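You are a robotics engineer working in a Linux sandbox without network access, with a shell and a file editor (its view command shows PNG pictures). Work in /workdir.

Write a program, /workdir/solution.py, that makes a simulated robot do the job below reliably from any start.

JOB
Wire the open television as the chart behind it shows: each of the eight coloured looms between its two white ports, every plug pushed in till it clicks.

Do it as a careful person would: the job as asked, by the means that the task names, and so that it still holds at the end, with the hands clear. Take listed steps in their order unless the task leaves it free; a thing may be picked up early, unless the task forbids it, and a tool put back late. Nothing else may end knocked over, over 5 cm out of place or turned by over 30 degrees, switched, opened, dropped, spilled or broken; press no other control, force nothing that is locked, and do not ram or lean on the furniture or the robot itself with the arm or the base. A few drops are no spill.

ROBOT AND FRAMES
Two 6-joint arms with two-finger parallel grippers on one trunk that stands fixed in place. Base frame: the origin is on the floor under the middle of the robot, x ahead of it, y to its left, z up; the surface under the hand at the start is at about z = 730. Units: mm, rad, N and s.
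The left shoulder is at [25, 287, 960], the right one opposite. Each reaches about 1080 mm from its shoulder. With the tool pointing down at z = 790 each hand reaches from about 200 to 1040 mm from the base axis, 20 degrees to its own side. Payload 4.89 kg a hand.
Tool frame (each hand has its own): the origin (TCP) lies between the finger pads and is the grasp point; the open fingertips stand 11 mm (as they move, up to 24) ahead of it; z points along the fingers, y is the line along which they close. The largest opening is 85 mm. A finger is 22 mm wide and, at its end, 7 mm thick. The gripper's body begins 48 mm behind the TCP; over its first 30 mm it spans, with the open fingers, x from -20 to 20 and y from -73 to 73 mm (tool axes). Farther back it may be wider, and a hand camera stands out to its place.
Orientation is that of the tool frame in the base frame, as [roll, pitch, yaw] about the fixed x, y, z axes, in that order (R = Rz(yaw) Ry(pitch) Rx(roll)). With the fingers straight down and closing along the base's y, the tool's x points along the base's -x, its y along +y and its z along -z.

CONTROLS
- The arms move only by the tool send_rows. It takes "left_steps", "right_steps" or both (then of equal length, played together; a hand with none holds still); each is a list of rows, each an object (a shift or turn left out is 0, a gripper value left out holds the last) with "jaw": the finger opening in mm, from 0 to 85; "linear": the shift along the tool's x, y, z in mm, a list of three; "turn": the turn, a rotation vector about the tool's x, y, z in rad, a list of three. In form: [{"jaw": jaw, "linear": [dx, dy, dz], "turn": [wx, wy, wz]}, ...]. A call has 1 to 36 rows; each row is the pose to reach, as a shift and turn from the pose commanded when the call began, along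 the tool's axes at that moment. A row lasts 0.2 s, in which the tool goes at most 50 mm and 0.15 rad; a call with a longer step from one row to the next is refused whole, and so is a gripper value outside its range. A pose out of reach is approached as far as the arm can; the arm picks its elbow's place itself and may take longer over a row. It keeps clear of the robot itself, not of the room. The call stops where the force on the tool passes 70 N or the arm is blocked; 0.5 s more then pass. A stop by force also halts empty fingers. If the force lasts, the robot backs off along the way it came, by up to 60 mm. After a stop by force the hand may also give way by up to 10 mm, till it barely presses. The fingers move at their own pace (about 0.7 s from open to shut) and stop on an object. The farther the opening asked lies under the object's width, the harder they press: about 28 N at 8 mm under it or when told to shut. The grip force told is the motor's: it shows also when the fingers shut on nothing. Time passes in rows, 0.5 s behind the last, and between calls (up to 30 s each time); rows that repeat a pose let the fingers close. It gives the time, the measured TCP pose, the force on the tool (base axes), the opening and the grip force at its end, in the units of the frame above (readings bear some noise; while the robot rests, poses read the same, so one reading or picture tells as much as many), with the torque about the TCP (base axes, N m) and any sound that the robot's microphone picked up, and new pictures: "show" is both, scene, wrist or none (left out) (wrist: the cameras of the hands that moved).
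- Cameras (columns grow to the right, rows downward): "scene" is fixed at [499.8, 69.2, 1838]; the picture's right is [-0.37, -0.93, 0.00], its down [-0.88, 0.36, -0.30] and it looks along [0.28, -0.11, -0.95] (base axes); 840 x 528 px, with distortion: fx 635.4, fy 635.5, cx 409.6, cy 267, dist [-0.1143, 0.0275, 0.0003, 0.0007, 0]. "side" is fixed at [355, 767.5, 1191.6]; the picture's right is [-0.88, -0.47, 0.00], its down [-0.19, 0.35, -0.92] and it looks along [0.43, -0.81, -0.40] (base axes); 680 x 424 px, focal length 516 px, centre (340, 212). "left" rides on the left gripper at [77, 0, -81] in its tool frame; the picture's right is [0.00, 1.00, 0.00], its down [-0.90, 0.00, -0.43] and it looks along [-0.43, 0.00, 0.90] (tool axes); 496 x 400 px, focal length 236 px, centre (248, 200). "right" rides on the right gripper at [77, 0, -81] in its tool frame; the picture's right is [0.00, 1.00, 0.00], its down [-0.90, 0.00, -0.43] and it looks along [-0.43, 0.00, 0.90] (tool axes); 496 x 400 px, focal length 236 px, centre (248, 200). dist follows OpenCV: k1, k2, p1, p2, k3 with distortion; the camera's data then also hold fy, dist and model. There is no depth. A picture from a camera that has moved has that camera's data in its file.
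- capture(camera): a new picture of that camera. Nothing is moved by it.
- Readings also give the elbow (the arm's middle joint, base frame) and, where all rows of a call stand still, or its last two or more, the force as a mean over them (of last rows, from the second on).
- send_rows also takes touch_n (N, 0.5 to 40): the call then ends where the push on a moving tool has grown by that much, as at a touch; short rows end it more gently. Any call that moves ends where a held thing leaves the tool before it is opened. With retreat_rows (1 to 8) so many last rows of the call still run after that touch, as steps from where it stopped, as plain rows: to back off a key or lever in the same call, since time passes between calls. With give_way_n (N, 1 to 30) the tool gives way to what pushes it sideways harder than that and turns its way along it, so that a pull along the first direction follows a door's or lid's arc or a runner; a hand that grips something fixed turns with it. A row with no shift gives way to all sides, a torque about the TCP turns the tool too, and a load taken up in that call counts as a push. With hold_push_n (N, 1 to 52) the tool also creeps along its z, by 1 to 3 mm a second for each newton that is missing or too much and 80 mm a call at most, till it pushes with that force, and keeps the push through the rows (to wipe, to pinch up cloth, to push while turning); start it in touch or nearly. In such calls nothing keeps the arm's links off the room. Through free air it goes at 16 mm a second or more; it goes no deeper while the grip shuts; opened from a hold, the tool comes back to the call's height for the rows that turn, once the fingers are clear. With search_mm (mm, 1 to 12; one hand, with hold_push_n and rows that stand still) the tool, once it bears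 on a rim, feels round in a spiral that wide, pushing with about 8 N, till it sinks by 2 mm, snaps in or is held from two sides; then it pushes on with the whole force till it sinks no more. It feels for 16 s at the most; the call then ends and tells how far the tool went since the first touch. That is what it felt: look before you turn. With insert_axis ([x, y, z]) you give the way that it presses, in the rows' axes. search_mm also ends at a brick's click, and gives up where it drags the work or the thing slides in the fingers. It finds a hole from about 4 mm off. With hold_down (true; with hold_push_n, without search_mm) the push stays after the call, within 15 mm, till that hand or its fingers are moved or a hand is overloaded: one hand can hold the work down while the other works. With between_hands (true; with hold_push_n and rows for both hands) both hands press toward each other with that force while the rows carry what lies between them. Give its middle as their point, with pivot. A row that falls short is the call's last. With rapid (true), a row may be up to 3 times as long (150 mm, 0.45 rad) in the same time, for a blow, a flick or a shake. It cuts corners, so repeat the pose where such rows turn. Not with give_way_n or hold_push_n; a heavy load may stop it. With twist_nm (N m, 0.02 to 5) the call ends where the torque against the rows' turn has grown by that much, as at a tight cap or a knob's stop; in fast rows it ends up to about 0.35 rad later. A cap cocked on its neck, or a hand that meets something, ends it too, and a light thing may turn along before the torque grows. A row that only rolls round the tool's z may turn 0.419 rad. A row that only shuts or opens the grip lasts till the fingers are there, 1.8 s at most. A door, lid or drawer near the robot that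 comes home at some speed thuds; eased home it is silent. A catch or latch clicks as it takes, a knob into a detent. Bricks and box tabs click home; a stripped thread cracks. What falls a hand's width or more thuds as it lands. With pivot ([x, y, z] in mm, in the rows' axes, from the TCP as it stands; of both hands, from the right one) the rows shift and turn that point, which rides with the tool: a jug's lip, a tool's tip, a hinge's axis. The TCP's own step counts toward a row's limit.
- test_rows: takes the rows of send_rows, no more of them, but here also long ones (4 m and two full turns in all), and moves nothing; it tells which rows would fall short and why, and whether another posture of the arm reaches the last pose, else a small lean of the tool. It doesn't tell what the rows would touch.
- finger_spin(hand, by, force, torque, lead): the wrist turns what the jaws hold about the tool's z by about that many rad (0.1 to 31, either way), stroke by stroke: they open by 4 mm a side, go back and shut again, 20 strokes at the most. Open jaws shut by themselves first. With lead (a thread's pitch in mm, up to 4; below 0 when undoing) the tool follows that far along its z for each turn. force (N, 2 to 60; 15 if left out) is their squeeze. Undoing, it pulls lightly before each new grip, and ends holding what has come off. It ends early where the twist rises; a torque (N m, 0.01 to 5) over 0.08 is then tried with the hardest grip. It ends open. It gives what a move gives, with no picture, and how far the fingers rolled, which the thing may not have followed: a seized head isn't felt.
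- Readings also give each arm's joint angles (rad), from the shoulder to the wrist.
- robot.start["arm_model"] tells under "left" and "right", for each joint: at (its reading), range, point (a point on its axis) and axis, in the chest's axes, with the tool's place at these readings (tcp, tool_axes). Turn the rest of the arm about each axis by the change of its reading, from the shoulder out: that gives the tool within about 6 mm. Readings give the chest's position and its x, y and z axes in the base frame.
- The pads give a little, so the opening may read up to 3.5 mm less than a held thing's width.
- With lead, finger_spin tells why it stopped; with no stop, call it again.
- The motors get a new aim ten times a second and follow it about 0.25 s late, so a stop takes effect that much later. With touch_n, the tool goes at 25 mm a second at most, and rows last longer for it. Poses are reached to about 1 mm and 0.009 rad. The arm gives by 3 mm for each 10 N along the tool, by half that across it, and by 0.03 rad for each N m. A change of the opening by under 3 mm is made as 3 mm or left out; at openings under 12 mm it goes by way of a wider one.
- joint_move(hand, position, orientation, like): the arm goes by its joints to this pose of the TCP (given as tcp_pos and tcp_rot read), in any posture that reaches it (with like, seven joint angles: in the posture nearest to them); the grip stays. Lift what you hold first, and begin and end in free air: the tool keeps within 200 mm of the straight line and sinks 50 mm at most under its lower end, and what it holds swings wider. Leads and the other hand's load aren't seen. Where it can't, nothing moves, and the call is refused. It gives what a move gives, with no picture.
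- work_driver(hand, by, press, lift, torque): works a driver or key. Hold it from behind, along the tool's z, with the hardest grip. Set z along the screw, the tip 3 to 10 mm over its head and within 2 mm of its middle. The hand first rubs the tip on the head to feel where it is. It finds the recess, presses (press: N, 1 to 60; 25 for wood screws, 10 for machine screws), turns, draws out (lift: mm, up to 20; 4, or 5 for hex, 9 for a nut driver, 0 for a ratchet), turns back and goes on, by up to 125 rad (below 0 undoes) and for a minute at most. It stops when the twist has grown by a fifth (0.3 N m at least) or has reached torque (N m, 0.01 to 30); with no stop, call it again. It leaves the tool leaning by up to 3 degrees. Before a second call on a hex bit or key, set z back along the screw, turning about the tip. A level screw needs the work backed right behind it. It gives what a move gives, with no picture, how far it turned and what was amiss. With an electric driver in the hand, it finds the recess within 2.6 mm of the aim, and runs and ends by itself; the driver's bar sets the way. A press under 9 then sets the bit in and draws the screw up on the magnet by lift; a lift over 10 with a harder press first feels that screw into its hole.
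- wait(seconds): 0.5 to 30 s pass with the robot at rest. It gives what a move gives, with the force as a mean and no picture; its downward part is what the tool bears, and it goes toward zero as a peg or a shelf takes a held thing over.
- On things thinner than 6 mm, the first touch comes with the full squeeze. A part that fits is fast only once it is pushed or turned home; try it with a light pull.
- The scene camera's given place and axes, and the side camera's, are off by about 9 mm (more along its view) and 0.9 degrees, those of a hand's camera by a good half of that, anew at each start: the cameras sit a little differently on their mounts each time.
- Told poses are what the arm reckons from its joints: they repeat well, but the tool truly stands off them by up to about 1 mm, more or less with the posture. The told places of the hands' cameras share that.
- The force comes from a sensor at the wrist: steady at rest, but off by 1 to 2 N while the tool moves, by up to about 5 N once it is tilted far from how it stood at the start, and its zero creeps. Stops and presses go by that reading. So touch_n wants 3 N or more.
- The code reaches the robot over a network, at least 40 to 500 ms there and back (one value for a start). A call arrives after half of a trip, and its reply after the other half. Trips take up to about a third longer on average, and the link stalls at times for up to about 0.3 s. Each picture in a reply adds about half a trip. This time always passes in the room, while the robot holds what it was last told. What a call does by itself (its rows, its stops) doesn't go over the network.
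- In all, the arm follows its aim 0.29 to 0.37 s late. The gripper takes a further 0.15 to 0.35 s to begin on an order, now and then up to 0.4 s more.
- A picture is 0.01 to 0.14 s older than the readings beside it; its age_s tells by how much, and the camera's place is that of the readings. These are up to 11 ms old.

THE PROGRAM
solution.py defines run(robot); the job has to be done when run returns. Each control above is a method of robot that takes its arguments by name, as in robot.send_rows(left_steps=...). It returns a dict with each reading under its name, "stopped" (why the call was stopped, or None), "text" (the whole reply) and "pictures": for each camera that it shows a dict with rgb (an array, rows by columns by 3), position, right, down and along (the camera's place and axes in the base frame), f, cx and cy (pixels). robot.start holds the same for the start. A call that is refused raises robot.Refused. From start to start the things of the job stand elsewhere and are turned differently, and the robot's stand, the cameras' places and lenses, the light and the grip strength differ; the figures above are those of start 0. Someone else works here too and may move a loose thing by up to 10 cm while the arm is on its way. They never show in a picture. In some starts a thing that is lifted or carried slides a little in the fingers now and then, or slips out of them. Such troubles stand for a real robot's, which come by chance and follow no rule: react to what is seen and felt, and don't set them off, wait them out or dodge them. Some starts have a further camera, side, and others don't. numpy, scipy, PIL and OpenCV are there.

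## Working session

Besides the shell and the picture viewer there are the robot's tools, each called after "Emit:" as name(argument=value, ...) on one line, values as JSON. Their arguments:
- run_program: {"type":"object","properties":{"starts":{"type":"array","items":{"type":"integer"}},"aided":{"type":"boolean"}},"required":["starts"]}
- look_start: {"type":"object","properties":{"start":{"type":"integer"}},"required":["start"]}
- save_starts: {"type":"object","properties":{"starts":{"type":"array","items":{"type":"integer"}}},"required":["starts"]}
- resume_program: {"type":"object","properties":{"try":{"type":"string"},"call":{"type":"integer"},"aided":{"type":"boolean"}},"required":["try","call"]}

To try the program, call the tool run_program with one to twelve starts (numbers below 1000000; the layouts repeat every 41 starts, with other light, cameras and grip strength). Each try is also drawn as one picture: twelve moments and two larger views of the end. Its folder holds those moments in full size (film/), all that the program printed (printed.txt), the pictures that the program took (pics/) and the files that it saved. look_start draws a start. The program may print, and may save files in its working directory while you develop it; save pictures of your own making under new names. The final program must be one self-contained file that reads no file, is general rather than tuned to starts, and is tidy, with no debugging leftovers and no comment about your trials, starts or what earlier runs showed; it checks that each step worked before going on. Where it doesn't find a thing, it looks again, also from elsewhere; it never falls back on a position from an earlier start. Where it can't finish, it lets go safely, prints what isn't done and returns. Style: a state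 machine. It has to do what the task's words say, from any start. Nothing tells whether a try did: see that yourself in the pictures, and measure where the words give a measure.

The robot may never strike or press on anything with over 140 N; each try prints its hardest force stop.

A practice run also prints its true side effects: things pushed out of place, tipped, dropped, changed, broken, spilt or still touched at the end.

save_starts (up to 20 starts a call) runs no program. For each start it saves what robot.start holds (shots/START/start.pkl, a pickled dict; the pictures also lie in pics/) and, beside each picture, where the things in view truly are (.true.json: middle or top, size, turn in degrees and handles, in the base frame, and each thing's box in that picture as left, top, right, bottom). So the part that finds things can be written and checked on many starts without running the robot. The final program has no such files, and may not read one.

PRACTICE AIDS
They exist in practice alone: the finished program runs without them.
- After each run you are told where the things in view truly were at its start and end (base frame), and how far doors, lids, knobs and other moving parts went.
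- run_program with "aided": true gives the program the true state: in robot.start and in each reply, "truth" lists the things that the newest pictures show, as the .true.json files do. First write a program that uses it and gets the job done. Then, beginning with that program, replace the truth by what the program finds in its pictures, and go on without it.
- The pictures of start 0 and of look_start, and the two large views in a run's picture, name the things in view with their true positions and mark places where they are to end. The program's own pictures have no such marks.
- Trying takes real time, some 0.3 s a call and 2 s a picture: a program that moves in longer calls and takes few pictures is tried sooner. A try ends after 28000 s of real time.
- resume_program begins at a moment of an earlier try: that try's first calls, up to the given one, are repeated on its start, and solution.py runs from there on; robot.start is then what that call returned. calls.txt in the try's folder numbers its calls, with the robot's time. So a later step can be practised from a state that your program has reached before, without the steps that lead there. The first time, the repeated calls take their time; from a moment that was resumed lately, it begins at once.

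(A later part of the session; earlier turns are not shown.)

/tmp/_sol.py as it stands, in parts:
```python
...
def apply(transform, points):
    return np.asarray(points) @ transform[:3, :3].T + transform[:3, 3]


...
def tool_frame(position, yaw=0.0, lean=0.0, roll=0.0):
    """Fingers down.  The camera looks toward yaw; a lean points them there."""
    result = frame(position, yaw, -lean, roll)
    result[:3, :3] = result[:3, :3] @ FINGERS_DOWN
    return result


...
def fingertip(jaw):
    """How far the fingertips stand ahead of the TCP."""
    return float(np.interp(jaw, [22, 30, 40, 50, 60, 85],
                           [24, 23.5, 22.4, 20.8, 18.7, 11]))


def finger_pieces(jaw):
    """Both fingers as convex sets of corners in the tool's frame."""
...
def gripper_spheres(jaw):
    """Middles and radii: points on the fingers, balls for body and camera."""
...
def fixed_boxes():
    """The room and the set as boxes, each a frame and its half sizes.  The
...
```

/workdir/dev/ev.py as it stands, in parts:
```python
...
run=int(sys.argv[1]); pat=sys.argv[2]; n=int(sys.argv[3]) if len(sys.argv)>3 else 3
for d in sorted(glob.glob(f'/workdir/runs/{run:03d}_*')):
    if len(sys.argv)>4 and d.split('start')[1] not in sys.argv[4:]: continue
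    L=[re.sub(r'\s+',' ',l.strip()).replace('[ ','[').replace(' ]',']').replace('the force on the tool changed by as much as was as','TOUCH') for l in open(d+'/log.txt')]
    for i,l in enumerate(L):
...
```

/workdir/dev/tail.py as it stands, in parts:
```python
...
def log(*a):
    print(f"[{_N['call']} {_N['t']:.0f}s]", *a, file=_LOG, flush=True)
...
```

View /workdir/v/vs.png

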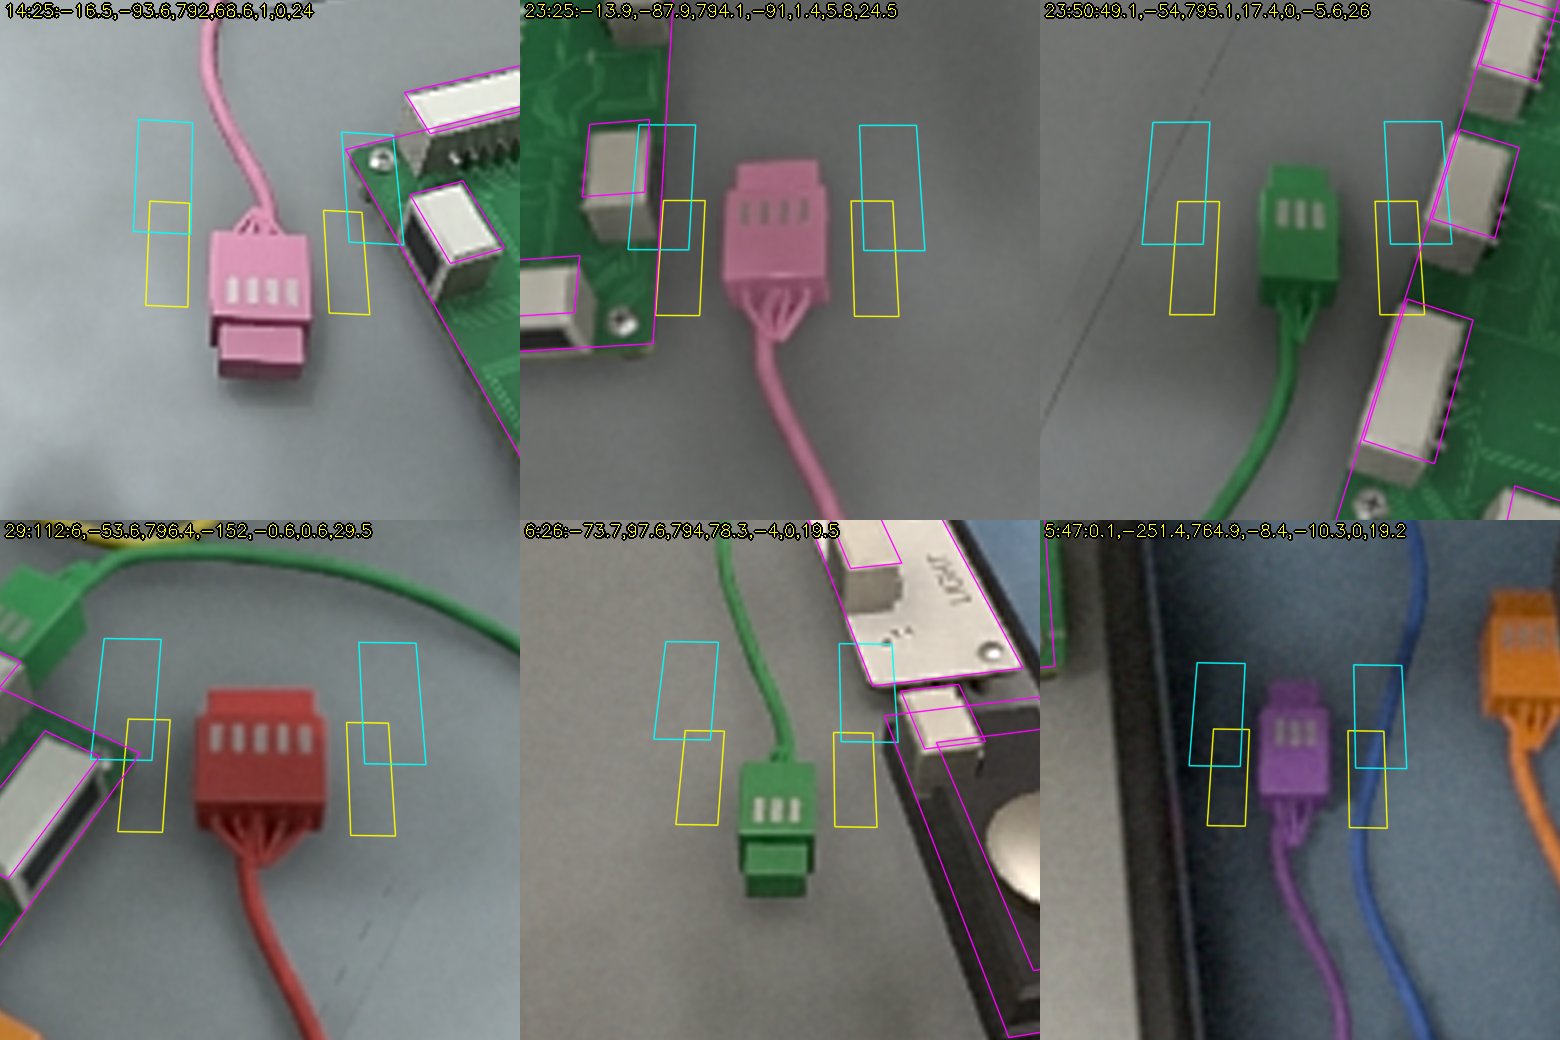

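```bash
cd /workdir/dev; cat > gaps.py <<'EOF'
from lib import *
import re
def dense(jaw):
    W=[np.outer((1-u,u),np.outer((1-v,v),(1-w,w))).ravel() for u in np.linspace(0,1,12) for v in np.linspace(0,1,23) for w in (0,1)]
    return np.vstack([np.array(W)@p for p in finger_pieces(jaw)])
B=list(fixed_boxes()); I=inv(np.array([b for b,_ in B])); Hf=np.array([h for _,h in B])
def gap(T,pts):
    P=apply(T,pts); loc=I[:,:3,:3]@P.T+I[:,:3,3:]; d=np.sqrt((np.maximum(np.abs(loc)-Hf[...,None],0)**2).sum(1))
    i,j=np.unravel_index(d.argmin(),d.shape); return d[i,j],i,pts[j]
rows=[]
for run in (11,13):
  for d in sorted(glob.glob(f'/workdir/runs/{run:03d}_*')):
    L=[re.sub(r'\s+',' ',l.strip()).replace('[ ','[').replace(' ]',']') for l in open(d+'/log.txt')]
    st=''
    for i,l in enumerate(L):
        m=re.match(r'\[\d+ \d+s\] ([A-Z_]+) ',l+' ')
        if m: st=m[1]
        m=re.search(r'\] [lr] \d+ touch4 \[(.*?)\] \[(.*?)\] F \[(.*?)\] jaw ([\d.]+)(.*)',l)
        if m and st=='GRASP':
            p,a,F=[np.array(m[k].split(),float) for k in (1,2,3)]; jaw=float(m[4]); T=tool_frame(p,*np.radians(a))
            pl=[x for x in L[:i] if '] plan' in x][-1]
            keep=[k for k in range(len(B)) if Hf[k,2]<100 and not (Hf[k,0]>130 and Hf[k,1]>200)]
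            I0,H0=I,Hf; I,Hf=I[keep],Hf[keep]
            g,k,q=gap(T,dense(jaw)); gc=gap(T,gripper_spheres(round(jaw))[0][:-5])[0]; c=inv(I[k])[:3,3]; h=Hf[k]; I,Hf=I0,H0
            rows.append((g,f"{run} {d.split('start')[1]} {l.split()[0]} {'STOP' if m[5].strip() else '    '} dense {g:.1f} coarse {gc:.1f} box{c.round()}{h.round()} pt{q.round()} up{fingertip(jaw)-q[2]:.0f} F{F} z{p[2]} roll{a[2]}"))
for g,s in sorted(rows):
    if g<9: print(s)
print(len(rows), sum('STOP' in s for g,s in rows if g>=9))
EOF
python gaps.py
```

```text
13 23 [191 STOP dense 0.1 coarse 1.3 box[ 69. -80. 774.][10.  5.  6.] pt[ -4. -20.  20.] up3 F[-0.6 -0.2  1.8] z798.2 roll-0.1
13 23 [202 STOP dense 0.4 coarse 1.8 box[ 69. -80. 774.][10.  5.  6.] pt[ -2. -20.  24.] up0 F[-0.4  0.   0.5] z795.0 roll-5.5
13 23 [82      dense 0.5 coarse 1.4 box[  68. -144.  767.][59. 68.  1.] pt[11. 20. 20.] up3 F[0.  0.5 0.3] z787.3 roll5.3
13 23 [180 STOP dense 0.9 coarse 1.9 box[ 69. -80. 774.][10.  5.  6.] pt[ -3. -20.  24.] up0 F[-1.2 -0.2  0.7] z795.1 roll-5.6
13 6 [518      dense 1.0 coarse 4.2 box[  68. -144.  767.][59. 68.  1.] pt[-8. 22. 20.] up3 F[-0.3  1.6  0.3] z786.3 roll-0.2
13 23 [71 STOP dense 1.5 coarse 1.8 box[  14. -104.  774.][5. 8. 6.] pt[-8. 19. 24.] up0 F[-0.4  0.6  0.2] z794.1 roll5.8
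13 29 [139      dense 1.9 coarse 1.9 box[ 68. 148. 767.][59. 64.  1.] pt[ 11. -20.  17.] up7 F[-0.9  0.3  0.8] z785.3 roll-0.2
13 4 [69      dense 1.9 coarse 4.3 box[  68. -144.  767.][59. 68.  1.] pt[-6. 22. 18.] up5 F[ 0.1 -0.2  1.9] z785.6 roll-0.1
13 29 [424 STOP dense 2.5 coarse 2.4 box[ 31. -80. 774.][12.  5.  6.] pt[ 1. 22. 18.] up5 F[-1.3  0.5  1.5] z796.4 roll0.6
13 29 [457 STOP dense 2.8 coarse 2.6 box[ 31. -80. 774.][12.  5.  6.] pt[  0. -22.  18.] up5 F[-1.1  0.1  0.4] z796.6 roll-0.0
13 14 [105 STOP dense 2.8 coarse 3.9 box[  14. -104.  774.][5. 8. 6.] pt[ -4. -22.  24.] up0 F[-0.7 -0.5  0.2] z791.1 roll-6.2
13 13 [528      dense 3.0 coarse 5.1 box[ 102. -198.  775.][26. 14.  7.] pt[ -4.  48. -27.] up50 F[ 1.1 -0.5 -0.7] z755.1 roll0.0
13 4 [242      dense 3.1 coarse 3.4 box[-102.  -96.  774.][5. 8. 6.] pt[-11. -19.   3.] up21 F[0.4 0.8 1.8] z789.2 roll20.1
13 6 [97      dense 3.3 coarse 3.3 box[-112.   40.  767.][15. 32.  1.] pt[-2. 14. 17.] up7 F[-0.9 -0.2  1.9] z785.2 roll-0.0
13 4 [218      dense 3.3 coarse 6.1 box[ 102. -198.  775.][26. 14.  7.] pt[  9.  47. -33.] up57 F[ 0.8 -0.4  0.7] z756.2 roll-5.4
13 14 [94 STOP dense 3.4 coarse 3.4 box[  68. -144.  767.][59. 68.  1.] pt[-11. -19.  24.] up0 F[-2.2  1.2  1.6] z794.7 roll0.1
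13 6 [664      dense 3.4 coarse 3.4 box[ 68. 148. 767.][59. 64.  1.] pt[-11.  25.  18.] up5 F[-0.  -0.1  0.1] z785.5 roll0.1
13 23 [654 STOP dense 3.5 coarse 3.4 box[-136.    0.  745.][  4. 226.  15.] pt[11. 21. 24.] up0 F[-1.6 -1.4  1.2] z761.5 roll20.6
13 23 [641 STOP dense 3.6 coarse 3.5 box[   0. -222.  745.][139.   4.  15.] pt[-11.  21.  24.] up0 F[-1.  -1.1  0.5] z761.4 roll20.2
13 14 [72 STOP dense 3.7 coarse 3.7 box[  68. -144.  767.][59. 68.  1.] pt[-11. -19.  24.] up0 F[-1.1  0.8  0.1] z792.0 roll0.2
13 4 [363      dense 3.8 coarse 3.6 box[ 69. -80. 774.][10.  5.  6.] pt[ 11. -21.   5.] up19 F[-0.8 -0.2  1. ] z784.8 roll0.1
13 6 [75 STOP dense 3.8 coarse 3.7 box[-102.   96.  774.][5. 8. 6.] pt[11. 17. 15.] up9 F[0.  0.1 1.1] z794.0 roll-0.1
13 29 [435 STOP dense 3.9 coarse 4.3 box[ 31. -80. 774.][12.  5.  6.] pt[ -1. -22.  17.] up7 F[-1.3  0.6  1.9] z796.5 roll-0.2
13 29 [446 STOP dense 4.0 coarse 4.1 box[ 31. -80. 774.][12.  5.  6.] pt[ 0. 22. 17.] up7 F[-1.   0.8  1.3] z796.3 roll0.4
13 4 [499      dense 4.0 coarse 4.6 box[   0. -222.  745.][139.   4.  15.] pt[12. 29. -6.] up29 F[-0.7 -3.1  2.1] z755.6 roll0.2
13 4 [119      dense 4.2 coarse 4.3 box[-112.  117.  767.][15. 36.  1.] pt[11. 17. 21.] up3 F[-1.   0.5  0.7] z785.5 roll5.6
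13 13 [454      dense 4.3 coarse 4.6 box[  68. -144.  767.][59. 68.  1.] pt[  2. -25.  18.] up5 F[ 0.7  0.1 -0.9] z786.0 roll0.2
13 14 [83 STOP dense 4.4 coarse 4.4 box[  14. -104.  774.][5. 8. 6.] pt[ -6. -20.  15.] up9 F[-0.7  0.3  1. ] z793.4 roll-0.0
13 6 [86 STOP dense 4.5 coarse 4.7 box[-102.   96.  774.][5. 8. 6.] pt[-11. -18.  15.] up9 F[-0.5  0.4  0.1] z791.8 roll-0.1
13 5 [131      dense 4.5 coarse 4.7 box[ 69. -80. 774.][10.  5.  6.] pt[ 11. -18.   7.] up17 F[ 0.3 -1.  -0.2] z785.1 roll-0.1
13 23 [327      dense 5.0 coarse 5.0 box[-102. -176.  774.][5. 8. 6.] pt[ 11. -22.   5.] up19 F[-0.5 -0.4  0.7] z787.8 roll-0.2
13 23 [670      dense 5.1 coarse 4.9 box[   0. -222.  745.][139.   4.  15.] pt[-12.  18.  -6.] up30 F[-0.7 -0.8  1. ] z754.5 roll-0.0
13 13 [69      dense 5.1 coarse 5.4 box[  14. -104.  774.][5. 8. 6.] pt[11. 18.  7.] up17 F[-0.  -0.1 -0.6] z786.0 roll0.2
13 5 [176 STOP dense 5.4 coarse 5.9 box[   0. -222.  745.][139.   4.  15.] pt[11. 19.  3.] up21 F[-0.6 -1.8 -0.1] z764.7 roll-0.1
13 7 [188 STOP dense 5.7 coarse 5.6 box[ 68. 148. 767.][59. 64.  1.] pt[-11.  14.  17.] up7 F[-0.3 -0.6  0.5] z785.0 roll-0.0
13 23 [541      dense 5.8 coarse 5.8 box[107.  90. 774.][12.  5.  6.] pt[-11. -26.   9.] up14 F[-0.8  0.   0.9] z787.6 roll0.4
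13 5 [163 STOP dense 5.9 coarse 6.2 box[   0. -222.  745.][139.   4.  15.] pt[11. 18.  7.] up17 F[ 1.5 -3.5 -1.8] z764.9 roll0.2
13 5 [189      dense 5.9 coarse 6.0 box[   0. -222.  745.][139.   4.  15.] pt[11. 17. 24.] up0 F[ 1.1 -3.3  1.7] z761.3 roll5.7
13 6 [223      dense 5.9 coarse 6.0 box[  68. -144.  767.][59. 68.  1.] pt[ 11. -20.  24.] up0 F[-0.8  0.9 -0.6] z787.6 roll-0.2
13 29 [183      dense 6.3 coarse 6.1 box[  68. -144.  767.][59. 68.  1.] pt[ 11. -20.  24.] up0 F[-0.1 -0.2  1.2] z787.9 roll-0.0
13 29 [85      dense 6.3 coarse 6.3 box[  14. -104.  774.][5. 8. 6.] pt[11. 21. 12.] up12 F[-1.3  0.4  0.5] z786.7 roll-0.2
13 14 [360      dense 6.4 coarse 6.5 box[ 68. 148. 767.][59. 64.  1.] pt[ 11. -23.  17.] up7 F[-0.4 -0.6  0.9] z785.0 roll0.1
13 14 [116      dense 6.5 coarse 6.5 box[  68. -144.  767.][59. 68.  1.] pt[-11.  14.  17.] up7 F[-0.3 -0.1  0.9] z785.0 roll0.1
13 23 [226 STOP dense 6.7 coarse 6.6 box[ 31. -80. 774.][12.  5.  6.] pt[-11. -16.   3.] up21 F[ 0.3 -0.7  1.5] z784.7 roll-0.1
13 14 [229      dense 6.9 coarse 6.9 box[  68. -144.  767.][59. 68.  1.] pt[ 11. -20.  24.] up0 F[-0.9 -0.8  0.6] z787.5 roll0.1
13 23 [623      dense 7.0 coarse 7.4 box[ 68. 148. 767.][59. 64.  1.] pt[ 11. -22.  20.] up3 F[-0.5 -0.4  0.2] z785.8 roll-0.1
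13 5 [118      dense 7.0 coarse 7.0 box[  68. -144.  767.][59. 68.  1.] pt[-11. -14.  17.] up7 F[ 0.2 -0.3  1.4] z784.0 roll-0.1
13 14 [290      dense 7.1 coarse 7.2 box[ 68. 148. 767.][59. 64.  1.] pt[-11.  14.  15.] up9 F[0.8 0.3 0.3] z784.5 roll0.0
13 6 [551      dense 7.2 coarse 7.2 box[136.   0. 745.][  4. 226.  15.] pt[11. 14. 24.] up0 F[-0.2  1.  -0.7] z784.6 roll0.1
13 6 [280      dense 7.6 coarse 8.0 box[-112.   40.  767.][15. 32.  1.] pt[ 11. -14.  15.] up9 F[-0.3 -0.5 -0.3] z784.2 roll-0.1
13 23 [294      dense 7.7 coarse 7.7 box[-102.  -96.  774.][5. 8. 6.] pt[ 11. -22.   3.] up21 F[-0.1 -0.3  0.5] z785.8 roll0.4
13 7 [455      dense 7.7 coarse 7.9 box[ 68. 148. 767.][59. 64.  1.] pt[ 11. -23.  17.] up7 F[ 0.6 -0.4  0.6] z785.0 roll0.1
13 5 [548      dense 7.8 coarse 7.9 box[ 68. 148. 767.][59. 64.  1.] pt[ 11. -23.  18.] up5 F[-0.7 -0.3  0.9] z785.4 roll0.2
13 14 [382      dense 7.8 coarse 7.8 box[ 68. 148. 767.][59. 64.  1.] pt[-11. -19.  17.] up7 F[-0.2 -0.8  0.7] z785.1 roll-0.2
13 7 [125      dense 8.1 coarse 8.1 box[  68. -144.  767.][59. 68.  1.] pt[ 11. -20.  24.] up0 F[-0.  -0.1 -0.2] z787.6 roll0.2
13 13 [127 STOP dense 8.1 coarse 8.2 box[-112. -130.  776.][15. 22.  8.] pt[-11.  17.   0.] up24 F[-0.5  0.1  1.4] z786.0 roll0.0
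13 13 [215      dense 8.4 coarse 8.9 box[ 68. 148. 767.][59. 64.  1.] pt[-9. 23. 18.] up5 F[ 0.1 -0.3  0.5] z786.5 roll0.0
13 5 [456      dense 8.6 coarse 9.3 box[  68. -144.  767.][59. 68.  1.] pt[-3. 25. 16.] up7 F[-0.5 -0.6  0.9] z785.2 roll0.0
13 6 [354      dense 8.8 coarse 8.7 box[ 69. -80. 774.][10.  5.  6.] pt[ 11. -22.   3.] up21 F[ 0.   0.8 -0.5] z785.6 roll0.4
13 5 [85      dense 9.0 coarse 9.0 box[  14. -104.  774.][5. 8. 6.] pt[11. 21. 13.] up10 F[-0.2 -0.4  0.6] z787.9 roll-0.3
13 7 [252      dense 9.0 coarse 8.9 box[ 69. -80. 774.][10.  5.  6.] pt[ 11. -22.   3.] up21 F[ 0.6 -0.1  0.9] z785.4 roll-0.1
202 2
```

```bash
cd /workdir/dev; cat > gaps2.py <<'EOF'
from lib import *
import re
B=[b for b in fixed_boxes() if b[1][2]<100 and not (b[1][0]>130 and b[1][1]>200)]; I=inv(np.array([b for b,_ in B])); Hf=np.array([h for _,h in B])
def finger(jaw,w,s,t0=7):
    tip=fingertip(jaw); P=[]
    for u in np.arange(0,46.1,1.5):
        t=t0+s*u
        for x in np.arange(-11,11.1,1):
            y=t if abs(x)<=w else t+(7-t)*(abs(x)-w)/(11-w+1e-9)
            P+= [(x,jaw/2+y,tip-u),(x,-jaw/2-y,tip-u)]
    return np.array(P)
def gap(T,pts):
    P=apply(T,pts); loc=I[:,:3,:3]@P.T+I[:,:3,3:]; q=np.abs(loc)-Hf[...,None]; d=np.sqrt((np.maximum(q,0)**2).sum(1))+np.minimum(q.max(1),0)
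    i,j=np.unravel_index(d.argmin(),d.shape); return d[i,j],i,pts[j]
ev=[]
for run in (11,13):
  for d in sorted(glob.glob(f'/workdir/runs/{run:03d}_*')):
    L=[re.sub(r'\s+',' ',l.strip()).replace('[ ','[').replace(' ]',']') for l in open(d+'/log.txt')]
    st=''
    for i,l in enumerate(L):
        m=re.match(r'\[\d+ \d+s\] ([A-Z_]+) ',l+' ')
        if m: st=m[1]
        m=re.search(r'\] [lr] \d+ touch4 \[(.*?)\] \[(.*?)\] F \[(.*?)\] jaw ([\d.]+)(.*)',l)
        if m and st=='GRASP':
            p,a,F=[np.array(m[k].split(),float) for k in (1,2,3)]; jaw=float(m[4]); T=tool_frame(p,*np.radians(a))
            pl=[x for x in L[:i] if '] plan' in x][-1]
            if gap(T,finger(jaw,11,.6))[0]<3 and not(' cord ' in pl and m[5].strip()): ev.append((f"{run} {d.split('start')[1]} {l.split()[0]} F{F}",T,jaw,bool(m[5].strip())))
stop=np.array([e[3] for e in ev]); print(len(ev),stop.sum())
res=[]
for w in (3,5,7,9,11):
  for t0 in (7,8,9):
    for s in (.2,.3,.4,.48,.56):
        g=np.array([gap(T,finger(j,w,s,t0))[0] for _,T,j,_ in ev])
        res.append((np.sum(np.maximum(g[stop],0)**2)+np.sum(np.minimum(g[~stop]+.5,0)**2),w,t0,s))
for r in sorted(res)[:8]: print(np.round(r,2))
_,w,t0,s=sorted(res)[0]
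out=[]
for n,T,j,st in ev:
    g,k,q=gap(T,finger(j,w,s,t0)); out.append((g,f"{n} {'STOP' if st else ''} g{g:.1f} box{inv(I[k])[:3,3].round()} x{q[0]} up{fingertip(j)-q[2]:.0f}"))
for g,s in sorted(out)[:36]: print(s)
EOF
python gaps2.py
```

```text
47 18
[10.98  5.    9.    0.4 ]
[11.35  9.    9.    0.3 ]
[12.25  3.    9.    0.4 ]
[12.29  7.    9.    0.3 ]
[12.55 11.    9.    0.3 ]
[13.18  7.    9.    0.4 ]
[14.8  5.   9.   0.3]
[17.87  9.    9.    0.4 ]
13 4 [499 F[-0.7 -3.1  2.1]  g-2.4 box[   0. -222.  745.] x5.0 up24
13 23 [202 F[-0.4  0.   0.5] STOP g-1.9 box[ 69. -80. 774.] x-3.0 up3
13 23 [191 F[-0.6 -0.2  1.8] STOP g-1.9 box[ 69. -80. 774.] x-5.0 up3
13 23 [180 F[-1.2 -0.2  0.7] STOP g-1.5 box[ 69. -80. 774.] x-5.0 up3
13 6 [518 F[-0.3  1.6  0.3]  g-1.3 box[ 31. -80. 774.] x0.0 up14
13 23 [670 F[-0.7 -0.8  1. ]  g-1.2 box[   0. -222.  745.] x-5.0 up27
13 4 [69 F[ 0.1 -0.2  1.9]  g-1.1 box[ 31. -80. 774.] x3.0 up15
13 23 [82 F[0.  0.5 0.3]  g-1.0 box[  68. -144.  767.] x2.0 up2
13 5 [176 F[-0.6 -1.8 -0.1] STOP g-0.9 box[   0. -222.  745.] x5.0 up18
13 13 [528 F[ 1.1 -0.5 -0.7]  g-0.9 box[   0. -222.  745.] x5.0 up27
13 13 [69 F[-0.  -0.1 -0.6]  g-0.6 box[  14. -104.  774.] x5.0 up15
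13 4 [119 F[-1.   0.5  0.7]  g-0.6 box[-102.   96.  774.] x5.0 up14
13 5 [163 F[ 1.5 -3.5 -1.8] STOP g-0.6 box[   0. -222.  745.] x2.0 up18
13 6 [97 F[-0.9 -0.2  1.9]  g-0.6 box[-112.   40.  767.] x-1.0 up6
13 5 [131 F[ 0.3 -1.  -0.2]  g-0.5 box[ 69. -80. 774.] x5.0 up15
13 29 [424 F[-1.3  0.5  1.5] STOP g-0.4 box[ 31. -80. 774.] x1.0 up4
13 5 [189 F[ 1.1 -3.3  1.7]  g-0.4 box[   0. -222.  745.] x5.0 up18
13 29 [457 F[-1.1  0.1  0.4] STOP g-0.3 box[ 31. -80. 774.] x0.0 up4
13 14 [105 F[-0.7 -0.5  0.2] STOP g-0.3 box[  14. -104.  774.] x-5.0 up4
13 4 [363 F[-0.8 -0.2  1. ]  g-0.2 box[ 69. -80. 774.] x5.0 up18
13 23 [71 F[-0.4  0.6  0.2] STOP g0.0 box[  14. -104.  774.] x-8.0 up6
13 14 [72 F[-1.1  0.8  0.1] STOP g0.2 box[  14. -104.  774.] x-5.0 up10
13 29 [446 F[-1.   0.8  1.3] STOP g0.2 box[ 31. -80. 774.] x0.0 up6
13 29 [435 F[-1.3  0.6  1.9] STOP g0.2 box[ 31. -80. 774.] x-2.0 up6
13 14 [94 F[-2.2  1.2  1.6] STOP g0.2 box[  14. -104.  774.] x-5.0 up8
13 14 [83 F[-0.7  0.3  1. ] STOP g0.2 box[  14. -104.  774.] x-5.0 up8
13 6 [280 F[-0.3 -0.5 -0.3]  g0.3 box[-102.   40.  774.] x-3.0 up18
13 6 [75 F[0.  0.1 1.1] STOP g0.4 box[-102.   96.  774.] x5.0 up9
13 4 [218 F[ 0.8 -0.4  0.7]  g0.4 box[136.   0. 745.] x3.0 up30
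13 6 [86 F[-0.5  0.4  0.1] STOP g0.4 box[-102.   96.  774.] x-5.0 up10
13 13 [454 F[ 0.7  0.1 -0.9]  g1.0 box[  68. -144.  767.] x2.0 up4
13 29 [85 F[-1.3  0.4  0.5]  g1.4 box[  14. -104.  774.] x5.0 up15
13 4 [242 F[0.4 0.8 1.8]  g1.4 box[-112. -117.  767.] x-3.0 up10
13 23 [654 F[-1.6 -1.4  1.2] STOP g1.5 box[   0. -222.  745.] x5.0 up12
13 23 [641 F[-1.  -1.1  0.5] STOP g1.6 box[   0. -222.  745.] x-5.0 up10
13 23 [294 F[-0.1 -0.3  0.5]  g1.7 box[-102.  -96.  774.] x5.0 up18
```

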